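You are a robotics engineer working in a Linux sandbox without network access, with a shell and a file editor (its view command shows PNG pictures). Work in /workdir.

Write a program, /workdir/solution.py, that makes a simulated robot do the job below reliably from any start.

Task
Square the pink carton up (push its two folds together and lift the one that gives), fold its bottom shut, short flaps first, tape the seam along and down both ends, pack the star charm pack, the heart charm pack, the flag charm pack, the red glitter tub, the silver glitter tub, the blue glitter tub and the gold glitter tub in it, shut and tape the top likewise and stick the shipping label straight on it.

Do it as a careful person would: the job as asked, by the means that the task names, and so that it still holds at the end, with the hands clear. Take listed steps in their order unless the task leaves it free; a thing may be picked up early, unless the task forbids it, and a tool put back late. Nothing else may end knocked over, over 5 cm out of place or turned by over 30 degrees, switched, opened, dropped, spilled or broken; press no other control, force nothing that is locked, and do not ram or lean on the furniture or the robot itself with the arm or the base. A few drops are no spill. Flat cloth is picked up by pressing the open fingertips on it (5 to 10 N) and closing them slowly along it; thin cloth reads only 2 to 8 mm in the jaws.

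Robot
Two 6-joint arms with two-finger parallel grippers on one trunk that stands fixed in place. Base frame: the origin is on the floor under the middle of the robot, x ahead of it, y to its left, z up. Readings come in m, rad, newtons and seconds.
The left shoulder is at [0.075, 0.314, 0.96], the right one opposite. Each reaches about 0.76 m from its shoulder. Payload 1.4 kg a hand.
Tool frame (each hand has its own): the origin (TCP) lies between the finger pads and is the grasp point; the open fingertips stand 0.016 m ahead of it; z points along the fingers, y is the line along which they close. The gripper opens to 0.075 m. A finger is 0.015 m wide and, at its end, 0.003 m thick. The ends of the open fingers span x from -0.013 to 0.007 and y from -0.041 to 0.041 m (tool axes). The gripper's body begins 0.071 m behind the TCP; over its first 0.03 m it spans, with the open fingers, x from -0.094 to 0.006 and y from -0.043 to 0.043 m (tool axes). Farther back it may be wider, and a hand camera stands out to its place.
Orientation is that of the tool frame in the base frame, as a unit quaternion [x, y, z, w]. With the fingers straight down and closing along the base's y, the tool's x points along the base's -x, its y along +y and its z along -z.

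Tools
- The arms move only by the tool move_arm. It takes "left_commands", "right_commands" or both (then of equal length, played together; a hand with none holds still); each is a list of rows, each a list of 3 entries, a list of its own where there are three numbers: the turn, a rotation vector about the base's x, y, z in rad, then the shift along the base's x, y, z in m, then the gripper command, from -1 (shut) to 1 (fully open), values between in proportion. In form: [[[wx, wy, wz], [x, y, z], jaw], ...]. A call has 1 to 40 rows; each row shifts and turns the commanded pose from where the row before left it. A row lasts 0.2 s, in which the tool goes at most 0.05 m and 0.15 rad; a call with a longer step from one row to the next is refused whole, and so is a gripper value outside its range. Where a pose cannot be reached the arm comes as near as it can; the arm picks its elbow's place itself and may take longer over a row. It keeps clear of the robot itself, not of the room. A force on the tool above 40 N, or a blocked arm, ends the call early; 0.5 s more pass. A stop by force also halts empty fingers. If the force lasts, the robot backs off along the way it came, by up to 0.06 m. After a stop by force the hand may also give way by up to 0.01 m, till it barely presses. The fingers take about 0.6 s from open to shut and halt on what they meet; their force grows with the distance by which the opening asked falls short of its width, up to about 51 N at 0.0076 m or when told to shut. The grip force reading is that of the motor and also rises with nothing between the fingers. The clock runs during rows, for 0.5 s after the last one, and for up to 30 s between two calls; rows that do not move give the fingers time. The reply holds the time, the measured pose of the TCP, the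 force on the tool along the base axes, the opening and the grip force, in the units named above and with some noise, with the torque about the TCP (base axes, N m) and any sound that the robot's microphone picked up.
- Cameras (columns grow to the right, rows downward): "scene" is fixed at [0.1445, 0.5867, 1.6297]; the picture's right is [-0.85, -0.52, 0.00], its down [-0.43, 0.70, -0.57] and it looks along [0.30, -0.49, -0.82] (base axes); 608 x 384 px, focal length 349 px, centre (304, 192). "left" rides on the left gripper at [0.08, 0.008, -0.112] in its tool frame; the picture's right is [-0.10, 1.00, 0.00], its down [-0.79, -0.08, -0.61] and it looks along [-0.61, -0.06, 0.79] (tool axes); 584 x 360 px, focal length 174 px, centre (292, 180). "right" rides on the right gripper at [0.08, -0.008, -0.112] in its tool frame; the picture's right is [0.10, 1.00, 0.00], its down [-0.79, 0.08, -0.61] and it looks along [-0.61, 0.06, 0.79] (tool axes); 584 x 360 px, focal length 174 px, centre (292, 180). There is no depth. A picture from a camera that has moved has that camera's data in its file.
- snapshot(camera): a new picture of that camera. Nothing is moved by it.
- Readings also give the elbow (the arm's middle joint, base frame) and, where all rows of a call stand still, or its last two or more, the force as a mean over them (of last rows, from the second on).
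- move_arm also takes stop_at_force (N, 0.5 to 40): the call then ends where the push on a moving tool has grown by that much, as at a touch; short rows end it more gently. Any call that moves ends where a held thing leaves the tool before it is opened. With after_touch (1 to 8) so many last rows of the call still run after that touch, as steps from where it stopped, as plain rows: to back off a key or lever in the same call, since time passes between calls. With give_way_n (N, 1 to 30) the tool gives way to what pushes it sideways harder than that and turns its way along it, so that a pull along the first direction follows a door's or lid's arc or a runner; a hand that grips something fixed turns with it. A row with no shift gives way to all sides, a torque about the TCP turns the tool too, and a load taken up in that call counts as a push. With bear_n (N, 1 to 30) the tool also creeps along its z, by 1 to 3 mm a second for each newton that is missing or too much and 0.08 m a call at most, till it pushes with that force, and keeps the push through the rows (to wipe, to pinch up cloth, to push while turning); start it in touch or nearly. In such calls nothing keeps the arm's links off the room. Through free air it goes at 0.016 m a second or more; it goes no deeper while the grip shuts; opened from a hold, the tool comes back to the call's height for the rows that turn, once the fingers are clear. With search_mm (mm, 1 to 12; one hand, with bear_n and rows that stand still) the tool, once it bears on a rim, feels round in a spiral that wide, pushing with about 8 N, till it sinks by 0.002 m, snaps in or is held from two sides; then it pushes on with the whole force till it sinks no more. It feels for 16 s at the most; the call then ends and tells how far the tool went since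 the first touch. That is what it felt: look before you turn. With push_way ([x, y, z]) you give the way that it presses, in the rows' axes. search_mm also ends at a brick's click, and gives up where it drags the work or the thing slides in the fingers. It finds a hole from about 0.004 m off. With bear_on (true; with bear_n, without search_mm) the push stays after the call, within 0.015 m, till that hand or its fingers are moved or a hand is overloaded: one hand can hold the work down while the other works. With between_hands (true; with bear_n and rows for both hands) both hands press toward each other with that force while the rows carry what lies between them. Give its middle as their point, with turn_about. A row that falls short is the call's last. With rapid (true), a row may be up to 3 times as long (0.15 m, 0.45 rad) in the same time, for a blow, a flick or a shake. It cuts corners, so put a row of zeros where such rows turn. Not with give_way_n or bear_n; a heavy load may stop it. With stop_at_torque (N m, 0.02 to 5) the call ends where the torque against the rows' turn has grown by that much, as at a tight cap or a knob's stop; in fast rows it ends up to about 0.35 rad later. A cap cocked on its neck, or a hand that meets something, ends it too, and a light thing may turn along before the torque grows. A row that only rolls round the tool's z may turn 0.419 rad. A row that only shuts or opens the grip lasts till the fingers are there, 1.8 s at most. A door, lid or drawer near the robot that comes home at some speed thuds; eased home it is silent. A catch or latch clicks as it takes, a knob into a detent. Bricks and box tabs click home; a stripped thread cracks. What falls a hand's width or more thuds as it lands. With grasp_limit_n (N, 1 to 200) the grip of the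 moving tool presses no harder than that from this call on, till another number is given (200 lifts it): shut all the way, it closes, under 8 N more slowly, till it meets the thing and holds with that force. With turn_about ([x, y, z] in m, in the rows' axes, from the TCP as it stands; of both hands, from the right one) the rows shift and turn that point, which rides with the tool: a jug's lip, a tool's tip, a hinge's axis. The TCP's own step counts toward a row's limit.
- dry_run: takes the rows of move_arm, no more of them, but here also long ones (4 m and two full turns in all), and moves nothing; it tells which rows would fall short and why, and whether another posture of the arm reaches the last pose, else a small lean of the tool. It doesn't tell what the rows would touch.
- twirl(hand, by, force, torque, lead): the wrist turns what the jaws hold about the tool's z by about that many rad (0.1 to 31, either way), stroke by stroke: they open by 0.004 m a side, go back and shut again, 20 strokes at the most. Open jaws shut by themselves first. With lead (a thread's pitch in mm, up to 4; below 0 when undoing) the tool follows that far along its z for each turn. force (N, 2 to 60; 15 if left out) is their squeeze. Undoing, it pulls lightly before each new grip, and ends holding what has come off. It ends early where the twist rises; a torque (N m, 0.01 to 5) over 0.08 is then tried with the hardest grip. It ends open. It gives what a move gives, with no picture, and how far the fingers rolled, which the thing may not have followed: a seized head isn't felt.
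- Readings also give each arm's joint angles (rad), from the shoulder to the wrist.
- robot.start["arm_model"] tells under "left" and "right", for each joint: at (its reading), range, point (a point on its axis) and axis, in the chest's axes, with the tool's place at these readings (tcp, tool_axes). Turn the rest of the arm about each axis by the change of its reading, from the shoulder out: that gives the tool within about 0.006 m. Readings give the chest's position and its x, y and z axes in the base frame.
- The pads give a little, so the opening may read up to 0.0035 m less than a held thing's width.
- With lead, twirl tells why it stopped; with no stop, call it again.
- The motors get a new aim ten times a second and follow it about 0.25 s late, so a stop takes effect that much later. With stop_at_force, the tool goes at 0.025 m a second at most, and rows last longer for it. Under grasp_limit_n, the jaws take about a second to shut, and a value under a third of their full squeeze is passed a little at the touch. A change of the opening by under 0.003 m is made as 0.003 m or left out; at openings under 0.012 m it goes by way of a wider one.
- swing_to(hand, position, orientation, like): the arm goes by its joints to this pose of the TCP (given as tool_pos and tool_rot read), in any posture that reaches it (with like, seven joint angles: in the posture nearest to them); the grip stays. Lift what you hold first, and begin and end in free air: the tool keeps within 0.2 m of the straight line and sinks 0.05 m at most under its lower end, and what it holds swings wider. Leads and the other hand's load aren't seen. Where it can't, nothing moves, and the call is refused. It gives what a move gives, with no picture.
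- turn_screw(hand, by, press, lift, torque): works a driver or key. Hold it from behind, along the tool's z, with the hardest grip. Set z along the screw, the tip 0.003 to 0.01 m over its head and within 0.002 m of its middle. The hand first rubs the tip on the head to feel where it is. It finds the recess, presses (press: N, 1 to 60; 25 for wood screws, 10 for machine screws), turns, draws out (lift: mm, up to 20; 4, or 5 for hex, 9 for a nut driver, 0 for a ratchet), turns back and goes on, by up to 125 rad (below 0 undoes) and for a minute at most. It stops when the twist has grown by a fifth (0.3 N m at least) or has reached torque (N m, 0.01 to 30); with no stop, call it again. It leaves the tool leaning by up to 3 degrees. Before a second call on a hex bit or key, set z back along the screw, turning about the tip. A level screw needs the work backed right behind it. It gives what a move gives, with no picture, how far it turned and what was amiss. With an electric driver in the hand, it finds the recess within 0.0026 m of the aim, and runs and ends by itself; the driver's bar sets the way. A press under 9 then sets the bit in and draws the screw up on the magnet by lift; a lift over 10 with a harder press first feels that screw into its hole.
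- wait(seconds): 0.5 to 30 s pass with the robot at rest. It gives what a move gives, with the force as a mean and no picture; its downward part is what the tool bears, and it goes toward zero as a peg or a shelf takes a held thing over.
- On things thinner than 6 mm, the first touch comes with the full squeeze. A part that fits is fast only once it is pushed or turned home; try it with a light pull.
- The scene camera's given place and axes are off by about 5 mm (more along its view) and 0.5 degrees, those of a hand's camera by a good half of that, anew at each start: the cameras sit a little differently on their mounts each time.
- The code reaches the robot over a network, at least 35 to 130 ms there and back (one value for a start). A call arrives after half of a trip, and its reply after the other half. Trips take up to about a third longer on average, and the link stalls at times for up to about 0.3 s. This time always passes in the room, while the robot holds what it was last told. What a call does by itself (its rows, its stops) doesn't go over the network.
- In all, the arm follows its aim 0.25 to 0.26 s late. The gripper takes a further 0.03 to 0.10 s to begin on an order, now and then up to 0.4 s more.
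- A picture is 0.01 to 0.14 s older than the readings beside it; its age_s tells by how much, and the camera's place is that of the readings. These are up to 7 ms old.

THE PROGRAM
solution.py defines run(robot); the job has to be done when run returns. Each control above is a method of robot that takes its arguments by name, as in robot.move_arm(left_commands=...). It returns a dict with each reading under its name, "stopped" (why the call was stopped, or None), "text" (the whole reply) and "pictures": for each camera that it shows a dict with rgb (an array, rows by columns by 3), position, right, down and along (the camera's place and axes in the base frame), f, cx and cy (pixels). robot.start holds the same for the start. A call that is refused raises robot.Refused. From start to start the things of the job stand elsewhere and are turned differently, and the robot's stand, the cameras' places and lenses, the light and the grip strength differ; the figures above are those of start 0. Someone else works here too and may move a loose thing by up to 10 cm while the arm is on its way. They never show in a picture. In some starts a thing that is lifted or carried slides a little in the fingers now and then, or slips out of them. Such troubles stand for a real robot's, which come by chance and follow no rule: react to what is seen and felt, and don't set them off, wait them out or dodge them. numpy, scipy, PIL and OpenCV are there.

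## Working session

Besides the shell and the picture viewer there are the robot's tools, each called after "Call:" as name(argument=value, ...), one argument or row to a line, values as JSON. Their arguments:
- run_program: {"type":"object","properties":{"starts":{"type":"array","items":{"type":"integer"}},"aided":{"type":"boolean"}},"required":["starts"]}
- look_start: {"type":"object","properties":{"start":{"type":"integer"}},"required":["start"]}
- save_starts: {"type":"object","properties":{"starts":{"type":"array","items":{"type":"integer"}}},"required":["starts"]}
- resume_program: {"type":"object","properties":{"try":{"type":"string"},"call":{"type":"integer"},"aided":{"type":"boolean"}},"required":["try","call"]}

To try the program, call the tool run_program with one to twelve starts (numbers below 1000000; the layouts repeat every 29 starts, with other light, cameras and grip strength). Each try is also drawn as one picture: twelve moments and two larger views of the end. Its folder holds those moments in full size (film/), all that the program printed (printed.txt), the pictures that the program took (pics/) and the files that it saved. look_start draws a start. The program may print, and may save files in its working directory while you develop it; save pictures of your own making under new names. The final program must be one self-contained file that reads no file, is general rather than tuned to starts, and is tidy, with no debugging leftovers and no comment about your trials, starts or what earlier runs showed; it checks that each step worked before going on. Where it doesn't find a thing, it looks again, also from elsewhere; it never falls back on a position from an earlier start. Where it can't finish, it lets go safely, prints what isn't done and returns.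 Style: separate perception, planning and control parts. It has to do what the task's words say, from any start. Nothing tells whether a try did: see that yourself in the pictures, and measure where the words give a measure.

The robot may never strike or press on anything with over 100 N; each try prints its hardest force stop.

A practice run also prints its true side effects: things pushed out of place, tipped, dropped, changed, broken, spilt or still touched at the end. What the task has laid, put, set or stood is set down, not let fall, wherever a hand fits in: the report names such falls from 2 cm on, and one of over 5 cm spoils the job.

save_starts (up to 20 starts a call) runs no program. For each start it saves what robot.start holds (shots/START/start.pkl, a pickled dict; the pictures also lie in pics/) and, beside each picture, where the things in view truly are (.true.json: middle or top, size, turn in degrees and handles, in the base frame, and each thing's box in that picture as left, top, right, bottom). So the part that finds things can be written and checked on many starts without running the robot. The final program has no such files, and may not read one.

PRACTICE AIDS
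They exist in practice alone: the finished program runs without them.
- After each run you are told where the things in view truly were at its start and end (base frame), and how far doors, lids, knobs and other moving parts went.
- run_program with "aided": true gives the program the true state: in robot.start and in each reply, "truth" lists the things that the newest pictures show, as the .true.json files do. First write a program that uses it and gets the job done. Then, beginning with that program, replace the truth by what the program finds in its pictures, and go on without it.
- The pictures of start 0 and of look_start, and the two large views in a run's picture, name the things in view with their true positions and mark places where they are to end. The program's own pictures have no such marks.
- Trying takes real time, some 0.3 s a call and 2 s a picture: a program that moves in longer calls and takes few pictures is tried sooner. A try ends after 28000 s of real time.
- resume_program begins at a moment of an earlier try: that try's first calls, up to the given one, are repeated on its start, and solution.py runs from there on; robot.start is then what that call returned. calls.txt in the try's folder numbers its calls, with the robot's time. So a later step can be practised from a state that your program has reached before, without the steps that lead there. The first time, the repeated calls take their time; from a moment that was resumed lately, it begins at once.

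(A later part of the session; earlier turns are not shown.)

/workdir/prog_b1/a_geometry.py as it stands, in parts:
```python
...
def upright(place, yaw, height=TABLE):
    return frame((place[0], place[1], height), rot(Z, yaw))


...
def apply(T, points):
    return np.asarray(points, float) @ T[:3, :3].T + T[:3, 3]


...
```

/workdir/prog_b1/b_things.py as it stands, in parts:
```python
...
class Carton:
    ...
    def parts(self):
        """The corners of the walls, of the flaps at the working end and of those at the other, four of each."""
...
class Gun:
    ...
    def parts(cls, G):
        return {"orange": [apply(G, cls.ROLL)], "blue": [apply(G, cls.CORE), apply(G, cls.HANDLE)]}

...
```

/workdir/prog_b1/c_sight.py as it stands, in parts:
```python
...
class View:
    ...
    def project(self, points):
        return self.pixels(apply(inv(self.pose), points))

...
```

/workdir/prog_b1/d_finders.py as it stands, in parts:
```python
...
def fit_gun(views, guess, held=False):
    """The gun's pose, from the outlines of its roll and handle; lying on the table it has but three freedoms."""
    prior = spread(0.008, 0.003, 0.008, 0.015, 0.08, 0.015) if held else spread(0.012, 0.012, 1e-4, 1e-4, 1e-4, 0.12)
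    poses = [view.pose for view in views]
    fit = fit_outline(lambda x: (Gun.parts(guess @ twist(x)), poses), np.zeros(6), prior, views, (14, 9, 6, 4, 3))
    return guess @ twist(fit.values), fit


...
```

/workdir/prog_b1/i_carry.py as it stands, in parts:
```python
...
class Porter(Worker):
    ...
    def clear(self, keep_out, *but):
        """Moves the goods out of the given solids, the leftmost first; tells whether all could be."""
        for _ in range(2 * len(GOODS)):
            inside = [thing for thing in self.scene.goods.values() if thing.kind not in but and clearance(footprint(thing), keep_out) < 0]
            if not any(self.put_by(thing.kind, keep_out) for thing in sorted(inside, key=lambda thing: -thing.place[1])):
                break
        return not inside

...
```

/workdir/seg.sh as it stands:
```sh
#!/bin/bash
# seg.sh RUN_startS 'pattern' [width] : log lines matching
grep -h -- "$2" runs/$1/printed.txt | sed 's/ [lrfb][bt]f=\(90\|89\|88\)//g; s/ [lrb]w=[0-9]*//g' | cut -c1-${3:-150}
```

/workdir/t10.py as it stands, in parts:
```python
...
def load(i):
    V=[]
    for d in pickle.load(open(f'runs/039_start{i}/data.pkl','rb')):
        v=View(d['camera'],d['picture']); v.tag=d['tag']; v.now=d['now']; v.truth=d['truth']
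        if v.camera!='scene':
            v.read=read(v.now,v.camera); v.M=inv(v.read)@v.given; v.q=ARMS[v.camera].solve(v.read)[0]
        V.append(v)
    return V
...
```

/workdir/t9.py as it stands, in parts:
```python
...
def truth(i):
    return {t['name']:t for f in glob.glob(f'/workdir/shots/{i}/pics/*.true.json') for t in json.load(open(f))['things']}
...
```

```bash
cd /workdir; for s in 14 27 22; do echo "--- $s"; grep -h '  gun \[\|^## TROUBLE\|^== ' runs/058_start$s/printed.txt | cut -c1-150 | head -32; done
```

```text
--- 14
== 1 find the things: t=83.4 call 45
== 2 lay the gun aside: t=84.5 call 46
== 3 make room: t=190.4 call 137
== 4 square the carton up: t=218.3 call 176
   gun [61] (544,-698,769) y4 d(9,2,0)(0,0,1) a0.33 n33 err(6,0,0) 0.4
   gun [64] (544,-698,769) y5 d(7,4,0)(0,0,1) a0.37 n38 err(6,0,0) 0.6
   gun [67] (545,-698,769) y5 d(7,4,0)(0,0,1) a0.41 n43 err(7,0,0) 0.5
   gun [70] (542,-699,769) y4 d(5,2,0)(0,0,0) a0.37 n37 err(4,-1,0) 0.3
## TROUBLE call 351 t=396 tape the bottom: the tape gun is not where it was seen ['tape:87', 'prepare:52', 'take_for_taping:214', 'carry_to:259', 'tak
## TROUBLE call 361 t=406 tape the bottom: the carton is not seen as it should be ['recover:68', 'carton_anew:76', 'carton:64', 'expect:18']
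     left=54     right=44   gun [85] (544,-698,769) y4 d(7,4,0)(0,0,1) a0.34 n34 err(6,0,0) 0.4
   gun [88] (544,-697,769) y5 d(6,4,0)(0,0,1) a0.37 n38 err(6,1,0) 0.6
   gun [91] (545,-697,769) y5 d(7,4,0)(0,0,1) a0.39 n40 err(7,1,0) 0.5
   gun [94] (544,-698,769) y5 d(7,4,0)(0,0,1) a0.39 n40 err(6,0,0) 0.6
## TROUBLE call 400 t=458 tape the bottom: the tape gun is not where it was seen ['tape:87', 'prepare:52', 'take_for_taping:214', 'carry_to:259', 'tak
--- 27
== 1 find the things: t=88.0 call 45
== 2 lay the gun aside: t=89.2 call 46
== 3 make room: t=108.5 call 62
== 4 square the carton up: t=138.8 call 101
   gun [51] (640,-594,769) y-3 d(5,2,0)(0,0,1) a0.39 n38 err(2,1,0) 0.2
   gun [54] (639,-597,769) y-3 d(2,0,0)(0,0,0) a0.37 n36 err(1,-2,0) -0.1
   gun [57] (639,-597,769) y-3 d(3,0,0)(0,0,0) a0.37 n37 err(1,-2,0) -0.1
   gun [60] (639,-597,769) y-3 d(2,0,0)(0,0,0) a0.36 n35 err(1,-2,0) -0.0
## TROUBLE call 276 t=327 tape the bottom: the tape gun is not where it was seen ['tape:87', 'prepare:52', 'take_for_taping:214', 'carry_to:259', 'tak
     left=55     right=44   gun [69] (640,-594,769) y-3 d(3,3,0)(0,0,0) a0.32 n32 err(2,1,0) 0.1
   gun [72] (641,-597,769) y-3 d(4,0,0)(0,0,0) a0.38 n38 err(3,-2,0) -0.1
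   gun [75] (639,-597,769) y-3 d(3,0,0)(0,0,0) a0.29 n29 err(1,-2,0) -0.2
   gun [78] (640,-597,769) y-3 d(3,0,0)(0,0,0) a0.37 n37 err(2,-2,0) -0.2
## TROUBLE call 315 t=379 tape the bottom: the tape gun is not where it was seen ['tape:87', 'prepare:52', 'take_for_taping:214', 'carry_to:259', 'tak
     left=55     right=44   gun [87] (641,-594,769) y-3 d(4,3,0)(0,0,1) a0.32 n32 err(3,1,0) 0.2
   gun [90] (639,-597,769) y-3 d(3,0,0)(0,0,0) a0.43 n42 err(1,-2,0) -0.1
   gun [93] (638,-596,769) y-3 d(2,1,0)(0,0,0) a0.36 n36 err(0,-1,0) -0.0
   gun [96] (638,-596,769) y-3 d(2,1,0)(0,0,0) a0.36 n35 err(0,-1,0) -0.1
## TROUBLE call 354 t=431 tape the bottom: the tape gun is not where it was seen ['tape:87', 'prepare:52', 'take_for_taping:214', 'carry_to:259', 'tak
--- 22
== 1 find the things: t=84.6 call 45
== 2 lay the gun aside: t=85.6 call 46
## TROUBLE call 120 t=179 make room: the left hand missed the red glitter tub ['make_room:52', 'make_room:165', 'clear:149', '<genexpr>:149', 'put_by:
== 3 make room: t=226.0 call 156
== 4 square the carton up: t=256.0 call 195
   gun [79] (607,-551,769) y0 d(4,1,0)(0,0,1) a0.51 n53 err(2,2,0) 0.1
   gun [80] (609,-552,766) y0 d(2,0,-3)(0,2,0) a0.38 n25 err(4,2,-3) 0.3
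   gun [81] (555,-510,769) y40 d(0,1,0)(0,0,0) a0.61 n63 err(0,2,0) 0.2
   gun [82] (552,-515,769) y40 d(-5,-2,0)(0,0,0) a0.45 n66 err(-3,-3,0) 0.0
   gun [85] (552,-514,769) y40 d(-3,0,0)(0,0,0) a0.42 n62 err(-3,-2,0) 0.2
   gun [88] (553,-514,769) y40 d(-2,0,0)(0,0,0) a0.45 n67 err(-2,-2,0) 0.0
   gun [91] (552,-514,769) y40 d(-3,0,0)(0,0,0) a0.46 n68 err(-3,-2,0) 0.1
## TROUBLE call 395 t=469 tape the bottom: the tape gun is not where it was seen ['tape:87', 'prepare:52', 'take_for_taping:215', 'take:195']
     left=55     right=44   gun [100] (553,-513,769) y40 d(-2,0,0)(0,0,0) a0.45 n67 err(-2,-1,0) 0.3
   gun [103] (553,-514,769) y40 d(-2,1,0)(0,0,0) a0.50 n74 err(-2,-2,0) 0.1
   gun [104] (562,-511,762) y39 d(11,-1,-7)(1,-5,0) a0.34 n36 err(2,2,-8) 0.3
   gun [105] (664,-238,1058) y-57 d(10,0,-5)(0,-7,1) a0.36 n39 err(6,3,-4) -25.7
## TROUBLE call 456 t=530 tape the bottom: the tape doesn't take ['tape:90', 'start:69']
## TROUBLE call 459 t=540 tape the bottom: the arm was stopped: stopped in row 23 (right hand): the held thing left the tool; the commanded pose is no
```

```bash
cd /workdir; cat prog/c_sight.py; cat vv.py
```

```text
from b_things import *

# ---------------------------------------------------------------------------------------------------------------------
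# Perception: pictures, and fitting the outlines of models to them
# ---------------------------------------------------------------------------------------------------------------------

BALL = np.array([unit(p) for p in itertools.product((-1, 0, 1), repeat=3) if any(p)])


def sample(image, pixels):
    flat = np.asarray(pixels, np.float32).reshape(-1, 2).clip(-1e4, 1e4)
    padded = np.resize(flat, (-(-len(flat) // 1024) * 1024, 2)).reshape(-1, 1024, 2)
    values = cv2.remap(image, padded[..., 0], padded[..., 1], cv2.INTER_LINEAR, borderMode=cv2.BORDER_REPLICATE)
    return values.reshape((-1,) + image.shape[2:])[:len(flat)].reshape(np.shape(pixels)[:-1] + image.shape[2:])


def balanced(rgb):
    """The picture with its colour cast taken out, judged by the grey table and walls."""
    few = rgb[::3, ::3].reshape(-1, 3)
    log = np.log(few + 4)
    red, blue = log[:, 0] - log[:, 1], log[:, 2] - log[:, 1]
    grey = (few[:, 1] > 50) & (few.max(1) < 250) & (abs(red) < 0.13) & (abs(blue) < 0.2)
    cast = vec(np.median(red[grey]), 0, np.median(blue[grey])) if grey.sum() > 300 else np.zeros(3)
    return (rgb * np.exp(-cast)).astype(np.float32)


def grid(low, high, height, step):
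    """Level points in rows along x and columns along y."""
    x, y = np.meshgrid(*(np.arange(a, b, step) for a, b in zip(low, high)), indexing="ij")
    return np.dstack([x, y, np.full_like(x, height)])


def camera_pose(picture):
    return frame(picture["position"], axes(picture["along"], x=picture["right"]))


class View:
    """A picture, the pose of the camera that took it, and which of its pixels the robot itself hides."""

    # Ranges of log(red / green) and log(blue / green), and a mix of the channels that steps across the colour's edge.
    COLOURS = {"pink": ((0.15, 0.85), (-0.06, 0.35), (1.0, -1.8, 0.8)),
               "orange": ((0.3, 1.5), (-4.0, -0.55), (0.7, 0.3, -1.0)),
               "blue": ((-4.0, -0.25), (0.3, 3.0), (-1.0, 0.0, 1.0))}

    def __init__(self, camera, picture):
        self.camera, self.given = camera, camera_pose(picture)
        self.pose = self.given
        self.rgb = cv2.GaussianBlur(balanced(np.asarray(picture["rgb"], np.float32)), (0, 0), 0.6)
        self.f, self.centre = picture["f"], vec(picture["cx"] - 0.5, picture["cy"] - 0.5)
        self.clear = np.zeros(self.rgb.shape[:2], np.float32)
        self.clear[2:-2, 2:-2] = 1
        self.layers = {}

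    def pixels(self, local):
        return local[..., :2] / np.maximum(local[..., 2:], 2e-3) * self.f + self.centre

    def project(self, points):
        return self.pixels(apply(inv(self.pose), points))

    def silhouette(self, parts):
        """The mask of convex parts, given in the camera's frame."""
        mask = np.zeros(self.rgb.shape[:2], np.uint8)
        for part in parts:
            if part[:, 2].max() > 0.01:
                hull = cv2.convexHull((self.pixels(part).clip(-2e4, 2e4) * 16).astype(np.int32))
                cv2.fillConvexPoly(mask, hull, 1, shift=4)
        return mask

    def hide(self, parts, T=np.eye(4), margin=6):
        mask = self.silhouette([apply(inv(self.pose) @ T, part) for part in parts])
        self.clear[cv2.dilate(mask, np.ones((2 * margin + 1,) * 2, np.uint8)) > 0] = 0

    def hide_balls(self, spheres):
        self.hide([ball[:3] + ball[3] * BALL for ball in spheres if apply(inv(self.pose), ball[:3])[2] > ball[3]], margin=1)

    def above_row(self, row):
        """A copy in which all that lies above a row is in sight."""
        other = copy.copy(self)
        other.clear = np.zeros_like(self.clear)
        other.clear[2:row, 2:-2] = 1
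        return other

    def lookup(self, points):
        """The colours at points of the room, and which of the points are in sight."""
        pixels = self.project(points)
        return sample(self.rgb, pixels), sample(self.clear, pixels) > 0.99

    def table_grey(self):
        rgb, seen = self.lookup(grid((0.3, -0.7), (0.75, 0.4), TABLE, 0.01))
        grey = seen & (rgb.min(2) > 0.85 * rgb.max(2)) & (rgb.min(2) > 60)
        return np.median(rgb[grey]) if grey.sum() > 20 else 160.0

    def edges(self):
        if "edges" not in self.layers:
            green = np.log(self.rgb[..., 1] + 20)
            slope = np.hypot(cv2.Sobel(green, -1, 1, 0), cv2.Sobel(green, -1, 0, 1)) / 8
            self.layers["edges"] = cv2.GaussianBlur(np.float32(ramp(slope, 0.015, 0.1)), (0, 0), 1.0)
        return self.layers["edges"]

    def layer(self, colour):
        """Where a colour is, and a measure of it that changes linearly across an edge."""
        if colour == "black":
            light = self.rgb.mean(2)
            return np.float32(light < 0.45 * np.percentile(light[::4, ::4], 80)), -light
        if colour == "lit pink":
            mask, amount = self.layer("pink")
            red = self.rgb[..., 0]
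            return mask * (red > 0.78 * cv2.dilate(red * mask, np.ones((9, 9), np.uint8))), red + 0.5 * amount
        if colour not in self.layers:
            (red_low, red_high), (blue_low, blue_high), mix = self.COLOURS[colour]
            log = np.log(self.rgb + 4)
            red, blue = log[..., 0] - log[..., 1], log[..., 2] - log[..., 1]
            mask = (red > red_low) & (red < red_high) & (blue > blue_low) & (blue < blue_high) & (self.rgb.max(2) > 28)
            self.layers[colour] = mask.astype(np.float32), self.rgb @ np.float32(mix)
        return self.layers[colour]


def ramp(value, low, high):
    return np.clip((value - low) / (high - low), 0, 1)


class Plan:
    """What several views show at one height, seen from straight above, and how much of each colour is where."""

    def __init__(self, views, low, high, height, step):
        self.points, self.step = grid(low, high, height, step), step
        total, weights = np.full(self.points.shape, 1e-6), np.full(self.points.shape[:2], 1e-6)
        for view in views:
            rgb, seen = view.lookup(self.points)
            ray = view.pose[:3, 3] - self.points
            weight = seen * (ray[..., 2].clip(0) / (ray * ray).sum(2)) ** 3
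            total += rgb * (weight / view.table_grey())[..., None]
            weights += weight
        self.seen, self.rgb = weights > 0.002, np.float32(total / weights[..., None])
        log = np.log(self.rgb + 0.03)
        red, blue, light = log[..., 0] - log[..., 1], log[..., 2] - log[..., 1], self.rgb.mean(2)
        around = cv2.medianBlur(np.uint8(100 * light.clip(0.75, 1.2)), 2 * round(0.05 / step) + 1) / 100
        light, tint = light / around, np.hypot(red, blue)
        slopes = [cv2.Sobel(cv2.GaussianBlur(np.log(self.rgb + 0.15), (0, 0), 0.001 / step), -1, *way) / (8 * step)
                  for way in ((1, 0), (0, 1))]
        self.layers = {
            "edge": ramp(np.linalg.norm(np.dstack(slopes), axis=2), 20, 120),
            "teal": ramp(red, -0.1, -0.3) * ramp(abs(blue), 0.35, 0.2) * ramp(light, 0.3, 0.5),
            "red": ramp(red, 0.25, 0.6) * ramp(abs(blue), 0.6, 0.35) * ramp(self.rgb[..., 0], 0.4, 0.6),
            "blue": ramp(blue, 0.1, 0.3) * ramp(red, -0.05, -0.2) * ramp(self.rgb[..., 2], 0.25, 0.4),
            "yellow": ramp(blue, -0.15, -0.45) * ramp(red, 0.4, 0.28) * ramp(light, 0.6, 0.85),
            "orange": ramp(blue, -0.3, -0.6) * ramp(red, 0.25, 0.4),
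            "cream": ramp(blue, -0.03, -0.09) * ramp(tint, 0.45, 0.3) * ramp(light, 0.95, 1.15),
            "white": ramp(tint, 0.3, 0.15) * ramp(light, 1.0, 1.25),
            "pale": ramp(light, 0.9, 1.2),
            "charcoal": ramp(light, 0.9, 0.6) * ramp(light, 0.1, 0.22) * ramp(red, 0.7, 0.4),
            "wood": ramp(red - blue, 0.25, 0.45) * ramp(blue, -0.1, -0.2),
            "table": ramp(tint, 0.22, 0.14) * ramp(red - blue, 0.09, 0.04) * ramp(light, 0.45, 0.6)}

    def layer(self, name):
        values = 1 - self.layers[name[4:]] if name.startswith("not ") else self.layers[name]
        return np.float32(values * self.seen)

    def match(self, zones, shape, yaws, taken=()):
        """The place and yaw at which rings of given colours fit best, and the score, from 0 to 1.

        A zone is (inner size, outer size, colour); shape(u, v) is the size of the ring that a point lies on.
        """
        span = np.arange(-round(0.065 / self.step), round(0.065 / self.step) + 1) * self.step
        x, y = np.meshgrid(span, span, indexing="ij")
        free = np.ones(self.seen.shape, bool)
        for place in taken:
            free &= np.linalg.norm(self.points[..., :2] - place, axis=2) > 0.033
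        scores = []
        for yaw in yaws:
            size, score = shape(x * cos(yaw) + y * sin(yaw), y * cos(yaw) - x * sin(yaw)), free * 1.0
            for inner, outer, colour in zones:
                ring = np.float32(ramp(size, inner - self.step / 2, inner + self.step / 2) *
                                  ramp(size, outer + self.step / 2, outer - self.step / 2))
                share = cv2.filter2D(self.layer(colour), -1, ring / ring.sum(), borderType=cv2.BORDER_CONSTANT)
                score = score * share.clip(0) ** (1 / len(zones))
            scores.append(score)
        k, row, column = np.unravel_index(np.argmax(scores), np.shape(scores))
        return self.points[row, column, :2], yaws[k], scores[k][row, column]


def outline(view, parts, spacing=6.0):
    """Points on the joint outline of convex parts in the camera's frame: the two corners that each lies between,
    its share of the way from the first to the second, and the outward normal in the picture."""
    corners = np.vstack(parts)
    pixels, ends, shares, normals, first = view.pixels(corners), [], [], [], 0
    for part in parts:
        if part[:, 2].min() > 0.01:
            hull = first + cv2.convexHull(np.float32(pixels[first:first + len(part)]), returnPoints=False).ravel()
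            for a, b in zip(hull, np.roll(hull, -1)):
                along = pixels[b] - pixels[a]
                length = np.hypot(*along)
                count = min(int(length / spacing + 0.6), 60)
                ends += [(a, b)] * count
                shares += [(k + 0.5) / count for k in range(count)]
                normals += [(along[1] / length, -along[0] / length)] * count if count else []
        first += len(part)
    if not ends:
        return np.zeros((0, 2), int), np.zeros((0, 1)), np.zeros((0, 2))
    ends, shares, normals = np.array(ends), np.array(shares)[:, None], np.array(normals)
    at, covered = view.pixels(between(corners, ends, shares)), view.silhouette(parts).astype(np.float32)
    keep = (sample(view.clear, at) > 0.99) & (sample(covered, at + 1.5 * normals) + sample(covered, at + 4 * normals) < 0.6)
    return ends[keep], shares[keep], normals[keep]


def between(corners, ends, shares):
    return corners[..., ends[:, 0], :] * (1 - shares) + corners[..., ends[:, 1], :] * shares


def find_edges(view, colour, pixels, normals, reach):
    """Offsets along the normals to where the colour ends, and which of them were found."""
    mask, amount = view.layer(colour)
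    steps = np.arange(-reach - 3, reach + 3.01, 0.5)
    lines = pixels[:, None] + steps[None, :, None] * normals[:, None]
    inside, level, clear = sample(mask, lines) > 0.5, sample(amount, lines), sample(view.clear, lines) > 0.99
    slope = level[:, 5:-7] - level[:, 7:-5]
    fits = inside[:, :-12] & inside[:, 3:-9] & ~inside[:, 12:] & clear[:, :-12] & clear[:, 12:] & (slope > 2.0)
    fits &= (slope >= level[:, 4:-8] - level[:, 6:-6]) & (slope >= level[:, 6:-6] - level[:, 8:-4])
    score = np.where(fits, np.sqrt(abs(slope)) * np.exp(-0.5 * (steps[6:-6] / (0.7 * reach)) ** 2), 0)
    best, rows = score.argmax(1), np.arange(len(pixels))
    before, at, after = (level[rows, best + 5 + k] - level[rows, best + 7 + k] for k in (-1, 0, 1))
    fine = 0.5 * (before - after) / np.minimum(before - 2 * at + after, -1e-6)
    return steps[6:-6][best] + 0.5 * np.clip(fine, -1, 1), score[rows, best] > 0


@dataclass
class Fit:
    values: np.ndarray
    covariance: np.ndarray
    agreement: float
    count: int


def fit_outline(model, start, covariance, views, reaches, wobble=(0.001, 0.002)):
    """Fits the values of a model to the outlines in several views, with a Gaussian prior.

    model(values) gives the convex parts by colour and the pose of each view's camera. Each camera may also be off by
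    `wobble` (m, rad) on its own. `agreement` is the share of the visible outline that lies on an edge of its colour.
    """
    prior = np.linalg.inv(covariance)
    own_prior = np.diag(np.repeat(wobble, 3) ** -2.0)
    values, own = np.array(start, float), np.zeros((len(views), 6))
    for reach in reaches:
        tried = [model(values + step) for step in np.vstack([np.zeros(len(values)), 1e-5 * np.eye(len(values))])]
        hessian, gradient, systems, seen, met = prior.copy(), prior @ (start - values), [], 0, 0
        stacked = {colour: np.array([np.vstack(parts[colour]) for parts, _ in tried]) for colour in tried[0][0]}
        for index, view in enumerate(views):
            cameras = np.array([poses[index] for _, poses in tried]) @ twist(own[index])
            rows, errors = [np.zeros((0, len(values) + 6))], [np.zeros(0)]
            for colour, parts in tried[0][0].items():
                ends, shares, normals = outline(view, [apply(inv(cameras[0]), part) for part in parts])
                if len(ends):
                    points = between((stacked[colour] - cameras[:, None, :3, 3]) @ cameras[:, :3, :3], ends, shares)
                    p = points[0]
                    offsets, found = find_edges(view, colour, view.pixels(p), normals, reach)
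                    pull = np.column_stack([normals, -(normals * p[:, :2]).sum(1) / p[:, 2]]) * view.f / p[:, 2:]
                    slopes = ((points[1:] - p) * pull).sum(2).T / 1e-5
                    rows.append(np.hstack([slopes, -pull, np.cross(pull, p)])[found])
                    errors.append(offsets[found])
                    seen, met = seen + len(ends), met + (found & (abs(offsets) < 1.6)).sum()
            J, error = np.vstack(rows), np.concatenate(errors)
            weight = 1 / (1 + (error / (0.3 * reach)) ** 2) / (0.6 + 0.15 * reach) ** 2
            H, g = J.T @ (J * weight[:, None]), J.T @ (weight * error)
            solved = np.linalg.solve(H[-6:, -6:] + own_prior, np.column_stack([H[-6:, :-6], g[-6:] - own_prior @ own[index]]))
            hessian += H[:-6, :-6] - H[:-6, -6:] @ solved[:, :-1]
            gradient += g[:-6] - H[:-6, -6:] @ solved[:, -1]
            systems.append(solved)
        step = np.linalg.solve(hessian, gradient)
        values = values + step
        own += np.array([solved[:, -1] - solved[:, :-1] @ step for solved in systems])
    return Fit(values, np.linalg.inv(hessian), met / max(seen, 1), int(met))
"""python3 vv.py RUN k k ..: sheet of saved views with the fitted carton"""
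import sys,glob,pickle; sys.path.insert(0,'/workdir/prog')
from z_job import *
d=sorted(glob.glob(f"/workdir/runs/{sys.argv[1]}*"))[0]; ims=[]
for k in map(int,sys.argv[2:]):
    v=pickle.load(open(f'{d}/v{k:03d}.pkl','rb')); im=cv2.resize(v.rgb,None,fx=1.3,fy=1.3,interpolation=cv2.INTER_CUBIC)
    f=[j for j in range(k,k-3,-1) if glob.glob(f'{d}/fit{j:03d}.pkl')]
    if f:
        c=pickle.load(open(f'{d}/fit{f[0]:03d}.pkl','rb'))[2]
        for p in c.parts():
            if apply(inv(v.pose),p)[:,2].min()>0.01: cv2.polylines(im,[cv2.convexHull(np.int32((v.project(p)+.5)*1.3*16))],True,(0,255,0),1,cv2.LINE_AA,4)
    if v.camera!='scene': im=im[::-1,::-1]
    o=np.zeros((500,790,3),np.uint8); o[:im.shape[0],:im.shape[1]]=im[:500,:790]; ims.append(o)
if len(ims)%2: ims.append(ims[0]*0)
cv2.imwrite('/workdir/v/a.png',np.vstack([np.hstack(ims[i:i+2]) for i in range(0,len(ims),2)])[...,::-1])
```

```bash
cd /workdir; cat gt.py; cat > gv.py <<'E'
"""python3 gv.py RUN_startS:k ..: gun views with the model at the true pose (green) and fitted (red)"""
import sys,glob,pickle; sys.path.insert(0,'/workdir/prog')
from gt import *
ims=[]
for a in sys.argv[1:]:
    r,k=a.split(':'); v=pickle.load(open(f'/workdir/runs/{r}/v{int(k):03d}.pkl','rb')); v.rgb=np.float32(v.rgb); v.clear=np.float32(v.clear); v.layers={}
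    t=v.truth['blue tape gun']; G=upright(t['centre'][:2],t['yaw'],Gun.HEIGHT)
    G2,fit=fit_gun([v],G); print(a,t['tilt'],fit.agreement,fit.count)
    Z_=1.35
    im=cv2.resize(np.uint8(v.rgb*(0.6+0.4*v.clear[...,None])),None,fx=Z_,fy=Z_,interpolation=cv2.INTER_CUBIC)
    for ps in Gun.parts(G2).values():
        for p in ps:
            if apply(inv(v.pose),p)[:,2].min()>0.01: cv2.polylines(im,[cv2.convexHull(np.int32((v.project(p)+.5)*Z_*16))],True,(0,255,0),1,cv2.LINE_AA,4)
    ims.append(im[::-1,::-1])
if len(ims)%2: ims.append(ims[0]*0)
cv2.imwrite('/workdir/v/a.png',np.vstack([np.hstack(ims[i:i+2]) for i in range(0,len(ims),2)])[...,::-1])
E
python3 gv.py 058_start14:61 058_start27:54 058_start22:81 058_start22:82
```

```text
import sys,pickle; sys.path.insert(0,'/workdir/prog')
from z_job import *
from scipy.optimize import least_squares
np.set_printoptions(precision=3,suppress=True,linewidth=200)
def true_gun(t,G0):
    def res(w):
        R=G0[:3,:3]@Rotation.from_rotvec(w).as_matrix()
        return np.r_[(R@vec(-0.094,-0.0175,0)-(vec(*t['handles'][0])-t['centre']))*1e3, (np.degrees(np.arccos(R[2,2]))-t['tilt'])*2, wrap(bearing(R[:,0])-t['yaw'])*2*np.hypot(*R[:2,0])]
    r=least_squares(res,np.zeros(3)); return frame(t['centre'],G0[:3,:3]@Rotation.from_rotvec(r.x).as_matrix()),r.fun
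def delta(A,B):
    D=inv(A)@B; return np.round(D[:3,3]*1e3,1),np.round(np.degrees(rotvec(D[:3,:3])),1)
058_start14:61 0 0.3939393939393939 39
058_start27:54 0 0.3469387755102041 34
058_start22:81 0 0.5480769230769231 57
058_start22:82 0 0.4421768707482993 65
```

View /workdir/v/a.png

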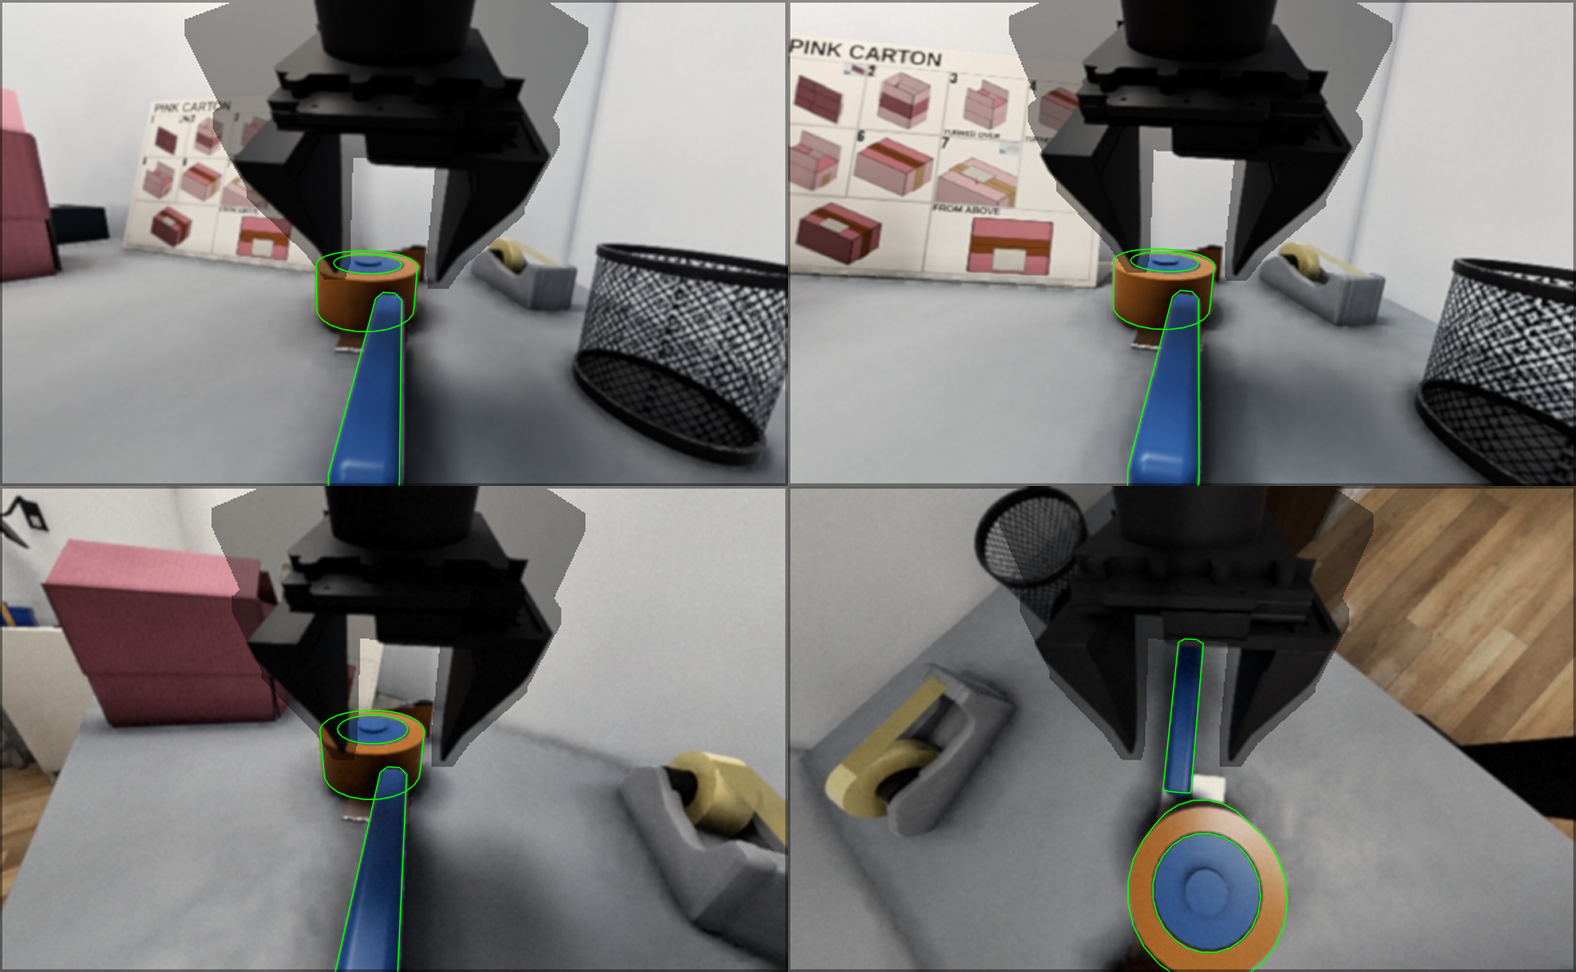

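```bash
cd /workdir; for s in 10 4 2; do echo "--- $s"; grep -h -B3 "^## TROUBLE.*lie along" runs/058_start$s/printed.txt | cut -c1-170; done; ./seg.sh 058_start10 'start:\|press:\|steady\|tape:\|  gun \[\|hold_shut' 175 | head -48
```

```text
--- 10
   carton [73, 74, 75] (551,-159) y-24 l-0 f(90,90,90,90) a0.66 n228 err(0,-2,1) -0.7 | C(582,-87,866) y157 t90 bbf=46 bw=90 fbf=52 lbf=87 lw=90 rbf=87 rw=90
   carton [73, 74, 75] (551,-159) y-24 l-0 f(90,90,90,90) a0.66 n224 err(0,-1,1) -0.6 | C(582,-87,866) y157 t90 bbf=46 bw=90 fbf=52 lbf=87 lw=90 rbf=87 rw=90

## TROUBLE call 423 t=466 tape the bottom: the tape doesn't lie along the seam and down the wall ['tape:104', 'expect:18']
--- 4
   carton [70, 71, 72] (466,-145) y-29 l0 f(90,90,90,90) a0.73 n235 err(1,1,1) -0.1 | C(502,-79,866) y151 t90 bbf=90 bw=90 fbf=90 lbf=90 lw=90 rbf=90 rw=90
   carton [70, 71, 72] (466,-145) y-29 l0 f(90,90,90,90) a0.74 n235 err(1,1,1) -0.1 | C(502,-79,866) y151 t90 bbf=90 bw=90 fbf=90 lbf=90 lw=90 rbf=90 rw=90

## TROUBLE call 435 t=437 tape the bottom: the tape doesn't lie along the seam and down the wall ['tape:104', 'expect:18']
--
   gun [84] (472,-639,769) y24 d(1,0,0)(0,0,0) a0.51 n67 err(-3,-1,0) -0.0
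   carton [85, 86, 87] (498,-153) y-24 l-0 f(91,90,90,90) a0.76 n242 err(0,2,1) -0.6 | C(528,-84,866) y157 t90 bbf=90 bw=90 fbf=90 lbf=90 rbf=90 rw=90

## TROUBLE call 555 t=542 tape the bottom: the tape doesn't lie along the seam and down the wall ['tape:104', 'expect:18']
--- 2
   gun [78] (324,-679,769) y28 d(8,4,0)(0,0,6) a0.50 n68 err(-3,0,0) 0.2
   carton [79, 80, 81] (453,-131) y-31 l0 f(90,90,90,90) a0.79 n259 err(1,3,1) -0.7 | C(491,-68,866) y150 t90 bbf=90 bw=91 fbf=90 lbf=90 lw=89 rbf=90 rw=89

## TROUBLE call 446 t=513 tape the bottom: the tape doesn't lie along the seam and down the wall ['tape:104', 'expect:18']
--
   gun [196] (335,-679,769) y29 d(4,1,0)(0,0,5) a0.50 n68 err(-2,0,0) -0.0
   carton [199, 200, 201] (447,-147) y-34 l0 f(90,91,90,90) a0.82 n301 err(-1,3,1) -0.3 | C(491,-87,792) y-34 t90 btf=90 bw=89 ftf=90 ltf=90 lw=91 rtf=90 rw=91

## TROUBLE call 1215 t=1392 tape the top: the tape doesn't lie along the seam and down the wall ['tape:104', 'expect:18']
   gun [21] (544,-526,769) y10 d(3,-1,0)(0,0,0) a0.74 n74 err(0,0,0) -0.3
   gun [22] (545,-525,768) y10 d(0,1,-2)(0,1,0) a0.66 n35 err(1,2,-1) 0.2
   gun [23] (410,-644,769) y20 d(0,1,0)(0,0,0) a0.69 n71 err(0,2,0) -0.7
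   gun [67] (409,-644,769) y21 d(-1,1,0)(0,0,0) a0.54 n80 err(-1,2,0) -0.4
   gun [68] (416,-643,768) y21 d(7,0,-1)(1,-10,1) a0.37 n40 err(1,3,-4) -0.2
   gun [69] (654,-243,1065) y-50 d(4,0,4)(0,-5,1) a0.76 n84 err(2,0,0) -9.6
[395] hold_shut:181 l(432,-98,980) e(-3,4,-7) F(5,-7,2) w75 G(1,4,2) R(165,0,-3) dG(1,-2,1) Rt(169,-8,-5) | C(543,-78,866) y148 t90 bbf=44 fbf=51 lbf=87 rbf=87
[396] hold_shut:184 l(436,-102,969) e(1,0,-1) F(4,-5,3) w63 G(1,4,2) R(165,0,-3) dG(1,-2,1) Rt(169,-8,-5) | C(545,-77,866) y148 t90 bbf=54 fbf=57 rbf=87
[398] hold_shut:184 l(436,-104,960) e(1,-2,2) F(1,-2,6) w49 G(1,4,2) R(165,0,-3) dG(1,-2,1) Rt(169,-8,-5) | C(546,-76,866) y148 t90 bbf=64 fbf=69
[399] hold_shut:184 l(436,-103,945) e(1,-1,-1) F(3,-3,9) w42 G(1,4,2) R(165,0,-3) dG(1,-2,1) Rt(169,-8,-5) | C(546,-76,866) y148 t90 bbf=80 fbf=81
[400] hold_shut:184 l(436,-103,937) e(1,-1,1) F(0,-1,9) w38 G(1,4,2) R(165,0,-3) dG(1,-2,1) Rt(169,-8,-5) | C(546,-76,866) y148 t90 bbf=87 fbf=87
[402] start:61 r(606,-204,1057) e(-5,3,-6) F(8,-1,-2) w22 G(-3,6,1) R(127,-5,-60) dG(0,-2,2) Rt(139,-13,-62) | C(546,-76,866) y148 t90 fbf=87
[403] start:62 l(436,-102,934) e(1,0,-2) F(-1,0,10) w38 G(1,6,4) R(133,-1,-57) dG(2,-2,1) Rt(139,-10,-61) | C(546,-76,866) y148 t90
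[404] press:18 r(598,-198,1067) e(0,1,3) F(10,-3,-2) w22 G(2,5,4) R(122,5,-51) dG(0,-2,1) Rt(125,-6,-55) | C(546,-76,866) y148 t90
[405] press:18 r(600,-197,1069) e(2,1,6) F(11,-3,-2) w22 G(4,5,5) R(125,6,-48) dG(2,-2,0) Rt(126,-3,-53) | C(546,-75,867) y148 t90
[406] press:18 r(600,-197,1069) e(2,1,6) F(8,-2,-4) w22 G(4,5,5) R(125,6,-48) dG(2,-2,0) Rt(126,-3,-53) | C(546,-75,867) y148 t90
[408] press:18 r(596,-193,1092) e(3,2,3) F(4,-2,-6) w22 G(5,5,5) R(125,9,-25) dG(1,-2,0) Rt(122,-2,-30) | C(545,-75,867) y148 t90
[409] press:18 r(589,-190,1113) e(1,2,3) F(6,-2,-6) w22 G(4,5,5) R(124,6,-3) dG(-1,-2,0) Rt(123,-6,-8) | C(545,-75,867) y148 t90
[410] press:18 r(582,-190,1118) e(0,-3,-4) F(6,-2,-5) w22 G(4,6,4) R(123,-4,3) dG(2,-2,0) Rt(122,-15,-2) | C(545,-75,867) y148 t90
[412] press:18 r(566,-184,1121) e(2,-8,-6) F(7,0,2) w22 G(3,8,3) R(112,-12,7) dG(0,-2,1) Rt(117,-27,4) | C(546,-76,866) y148 t90
[414] press:18 r(542,-165,1124) e(6,-6,2) F(4,0,3) w22 G(2,7,2) R(92,-3,11) dG(0,-2,1) Rt(96,-15,10) | C(546,-76,866) y148 t90
[415] press:18 r(504,-138,1126) e(-1,1,1) F(4,0,2) w22 G(3,7,2) R(38,2,12) dG(0,-2,2) Rt(44,-12,11) | C(546,-76,866) y148 t90
[417] steady:75 l(510,-71,962) e(3,3,1) F(-8,5,-1) w0 G(3,7,2) R(38,1,13) dG(-1,-2,1) Rt(43,-12,10) | C(546,-76,866) y148 t90
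[419] steady:77 l(502,-72,930) e(-5,2,-6) F(-1,1,19) w0 G(3,7,2) R(37,1,12) dG(-1,-2,1) Rt(41,-12,10) | C(545,-76,866) y148 t90
[422] press:18 r(440,-99,1117) e(-2,1,1) F(3,0,3) w22 G(3,6,2) R(-7,2,11) dG(0,-2,1) Rt(-5,-10,9) | C(545,-76,866) y148 t90
[424] press:18 r(379,-60,1098) e(-1,0,1) F(3,1,2) w22 G(3,6,2) R(-43,2,11) dG(0,-2,1) Rt(-39,-10,10) | C(545,-76,866) y148 t90
[426] press:18 r(329,-29,1081) e(-2,0,1) F(0,1,3) w22 G(2,6,2) R(-78,1,10) dG(1,-2,1) Rt(-75,-8,9) | C(545,-76,866) y148 t90
[428] press:18 r(297,-10,1073) e(-1,-1,0) F(0,0,3) w22 G(2,6,2) R(-106,0,10) dG(1,-2,1) Rt(-102,-11,10) | C(545,-76,866) y148 t90
[429] press:18 r(285,1,1074) e(-2,2,1) F(-1,-4,-6) w22 G(2,7,3) R(-125,5,9) dG(0,-2,1) Rt(-120,-6,7) | C(545,-76,866) y148 t90 bbf=53
[430] press:18 r(287,-2,1072) e(0,0,-1) F(-1,-3,-5) w22 G(3,6,2) R(-122,0,8) dG(1,-2,1) Rt(-118,-9,7) | C(545,-76,866) y148 t90 bbf=53
[431] press:18 r(281,1,1070) e(1,-2,2) F(-1,-1,-1) w22 G(1,7,1) R(-124,-2,9) dG(0,-2,2) Rt(-117,-13,11) | C(545,-76,866) y148 t90 bbf=53
[432] press:18 r(283,1,1062) e(2,-1,6) F(-1,1,0) w22 G(2,5,2) R(-120,1,3) dG(1,-2,1) Rt(-117,-8,3) | C(545,-76,866) y148 t90 bbf=53
[434] press:18 r(283,1,1062) e(2,-1,6) F(-1,2,1) w22 G(2,5,2) R(-120,2,3) dG(0,-2,1) Rt(-117,-8,3) | C(545,-76,866) y148 t90 bbf=53
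[434] press:18 r(283,3,1061) e(2,1,6) F(-1,2,-1) w22 G(3,5,1) R(-122,4,2) dG(0,-1,2) Rt(-119,-6,3) | C(545,-76,866) y148 t90 bbf=53
[436] press:18 r(285,1,1062) e(2,1,6) F(-7,4,0) w22 G(2,6,0) R(-121,5,1) dG(0,-2,2) Rt(-115,-7,4) | C(546,-77,866) y148 t90 bbf=53
[437] press:18 r(295,0,1058) e(5,3,23) F(-12,4,11) w22 G(3,5,-3) R(-109,16,0) dG(0,-2,2) Rt(-104,6,6) | C(554,-77,866) y148 t90 bbf=53 ftf=3
[438] press:18 r(315,-7,1052) e(11,6,35) F(-14,5,16) w22 G(4,6,-10) R(-90,30,-7) dG(2,-3,3) Rt(-84,15,6) | C(574,-75,865) y151 t90 bbf=53 ftf=11
[440] press:18 r(360,-39,1066) e(15,0,30) F(-8,3,10) w22 G(3,7,-13) R(-54,23,-9) dG(1,-3,3) Rt(-44,9,7) | C(587,-76,864) y157 t89 bbf=46
[442] tape:99 r(344,-28,1074) e(15,0,38) F(0,-2,3) w22 G(1,8,-3) R(-70,23,1) dG(2,-3,2) Rt(-61,8,7) | C(587,-77,864) y157 t89 bbf=45
[443] tape:100 l(511,-73,982) e(4,0,-4) F(-1,0,-2) w0 r(320,-20,1128) e(0,2,2) F(0,-2,-7) w22 G(4,9,4) R(-120,6,36) dG(0,-4,2) Rt(-115,-13,34) | C(581,-88,866) y157 t90 bbf=45
   gun [72] (413,-640,769) y27 d(5,2,0)(0,0,7) a0.51 n75 err(-3,0,0) -0.8
## TROUBLE call 423 t=466 tape the bottom: the tape doesn't lie along the seam and down the wall ['tape:104', 'expect:18']
   gun [82] (415,-639,769) y28 d(2,1,0)(0,0,0) a0.51 n74 err(-1,1,0) -0.5
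   gun [83] (422,-638,769) y27 d(7,-1,-1)(0,-10,0) a0.39 n43 err(0,3,-2) 0.8
## TROUBLE call 447 t=492 tape the bottom: the right hand can't reach where it has to go ['tape:87', 'prepare:53', 'go:19', 'travel:196', 'expect:18']
   gun [84] (419,-633,769) y34 d(6,3,0)(0,0,7) a0.51 n75 err(-2,1,0) -0.7
   gun [91] (420,-632,769) y34 d(2,1,0)(0,0,0) a0.51 n73 err(-1,2,0) -0.6
   gun [92] (427,-630,768) y34 d(7,-1,-2)(1,-4,0) a0.32 n34 err(1,3,-3) -0.2
```

```bash
cd /workdir; cat > v2.py <<'E'
"""python3 v2.py cols zoom RUN_startS:k ..: saved views cropped round the carton"""
import sys,glob,pickle; sys.path.insert(0,'/workdir/prog')
from z_job import *
cols,S=int(sys.argv[1]),int(sys.argv[2]); ims=[]
for a in sys.argv[3:]:
    r,k=a.split(':'); k=int(k); d=f'/workdir/runs/{r}'; v=pickle.load(open(f'{d}/v{k:03d}.pkl','rb'))
    f=[j for j in range(k,0,-1) if glob.glob(f'{d}/fit{j:03d}.pkl')]
    c=pickle.load(open(f'{d}/fit{f[0]:03d}.pkl','rb'))[2]
    p=v.project(np.vstack(c.parts())); m=(p.min(0)+p.max(0))/2; h=max(np.ptp(p,axis=0))*0.62
    M=np.float32([[S/2/h,0,S/2-m[0]*S/2/h],[0,S/2/h,S/2-m[1]*S/2/h]]); im=cv2.warpAffine(v.rgb,M,(S,S),flags=cv2.INTER_CUBIC)
    if v.camera!='scene': im=im[::-1,::-1].copy()
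    cv2.putText(im,a[4:],(4,16),0,0.5,(0,255,0),1); ims.append(im)
while len(ims)%cols: ims.append(ims[0]*0)
cv2.imwrite('/workdir/v/a.png',np.vstack([np.hstack(ims[i:i+cols]) for i in range(0,len(ims),cols)])[...,::-1])
E
python3 v2.py 6 270 058_start10:{73,74,75} 058_start4:{70,71,72} 058_start4:{85,86,87} 058_start2:{79,80,81} 058_start2:{199,200,201}; grep -h "rip\|snap" runs/058_start10/printed.txt | cut -c1-100 | head -20
```

```text
[97] grip:28 r(493,-552,762) e(0,0,-1) F(0,1,4) w22 | 
[119] grip:28 l(480,141,762) e(3,0,0) F(-1,-1,3) w48 | 
[134] grip:28 l(497,50,761) e(1,0,-2) F(-1,1,3) w48 | 
[151] grip:28 l(389,41,762) e(3,-1,-1) F(1,-2,3) w38 | 
[226] grip:28 r(441,-150,937) e(12,3,7) F(1,0,-1) w3 | C(532,-95,747) y-94 t4 bbf=-40 bw=115 rw=65
[322] grip:28 l(469,-54,969) e(1,-1,1) F(-3,3,0) w3 | C(540,-101,868) y145 t90 bbf=-18 bw=91 lbf=106
[379] grip:28 r(366,-681,763) e(3,-2,0) F(0,-4,3) w22 | C(543,-78,866) y148 t90 bbf=44 bw=90 fbf=52 
      ! {'heard': 'rip'}
      ! {'heard': 'rip'}
      ! {'heard': 'rip'}
      ! {'heard': 'snap'}
[491] grip:28 r(376,-681,764) e(3,-1,1) F(0,2,2) w22 | C(582,-87,866) y157 t90 bbf=46 fbf=52 lbf=87 
[528] grip:28 r(386,-679,764) e(2,-2,1) F(-2,2,4) w22 | C(582,-87,866) y157 t90 bbf=46 fbf=52 lbf=87
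```

View /workdir/v/a.png

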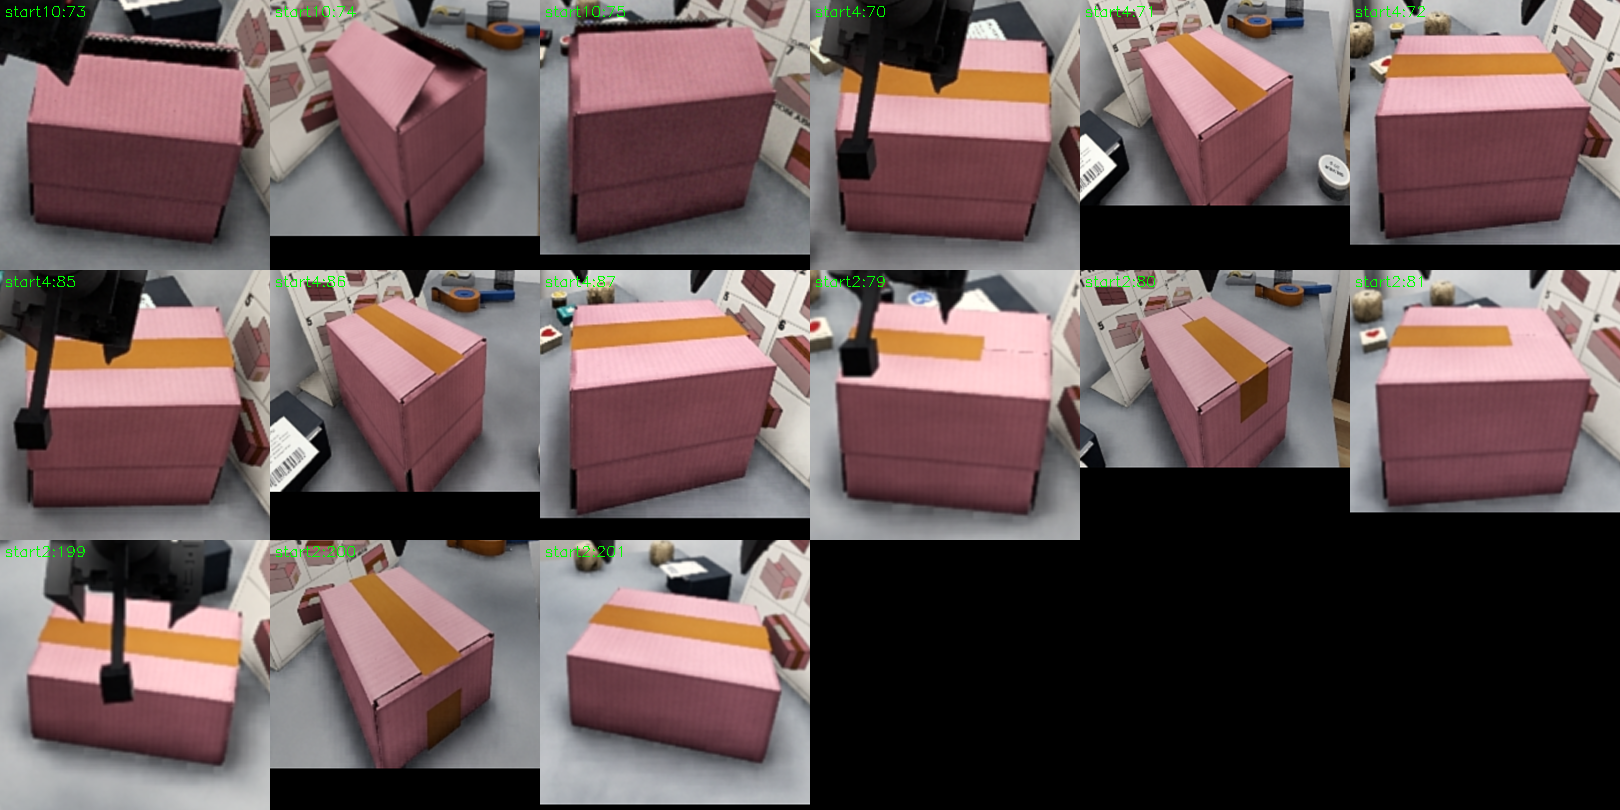

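```bash
cd /workdir; ls runs | tr '\n' ' '
```

```text
003_start0 004_start0 005_start9 006_start10 006_start39 006_start6 007_start35 007_start6 007_start64 008_start35 008_start6 009_start10 009_start39 009_start68 009_start97 010_start10 010_start39 011_start10 012_start39 013_start39 014_start39 015_start6 016_start6 017_start6 018_start6 019_start6 020_start6 021_start6 022_start6 023_start6 024_start6 025_start6 026_start6 027_start6 028_start6 029_start6 030_start6 031_start6 032_start6 033_start6 034_start6 035_start6 036_start6 037_start6 038_start6 039_start0 039_start1 039_start10 039_start14 039_start19 039_start20 039_start24 039_start28 039_start4 039_start6 039_start7 039_start8 040_start10 040_start19 040_start6 041_start10 042_start10 043_start10 044_start10 045_start10 046_start10 047_start10 048_start10 049_start10 050_start6 051_start6 052_start10 053_start10 054_start10 055_start10 056_start10 057_start10 058_start10 058_start14 058_start16 058_start18 058_start2 058_start22 058_start24 058_start25 058_start27 058_start28 058_start4 058_start7 
```

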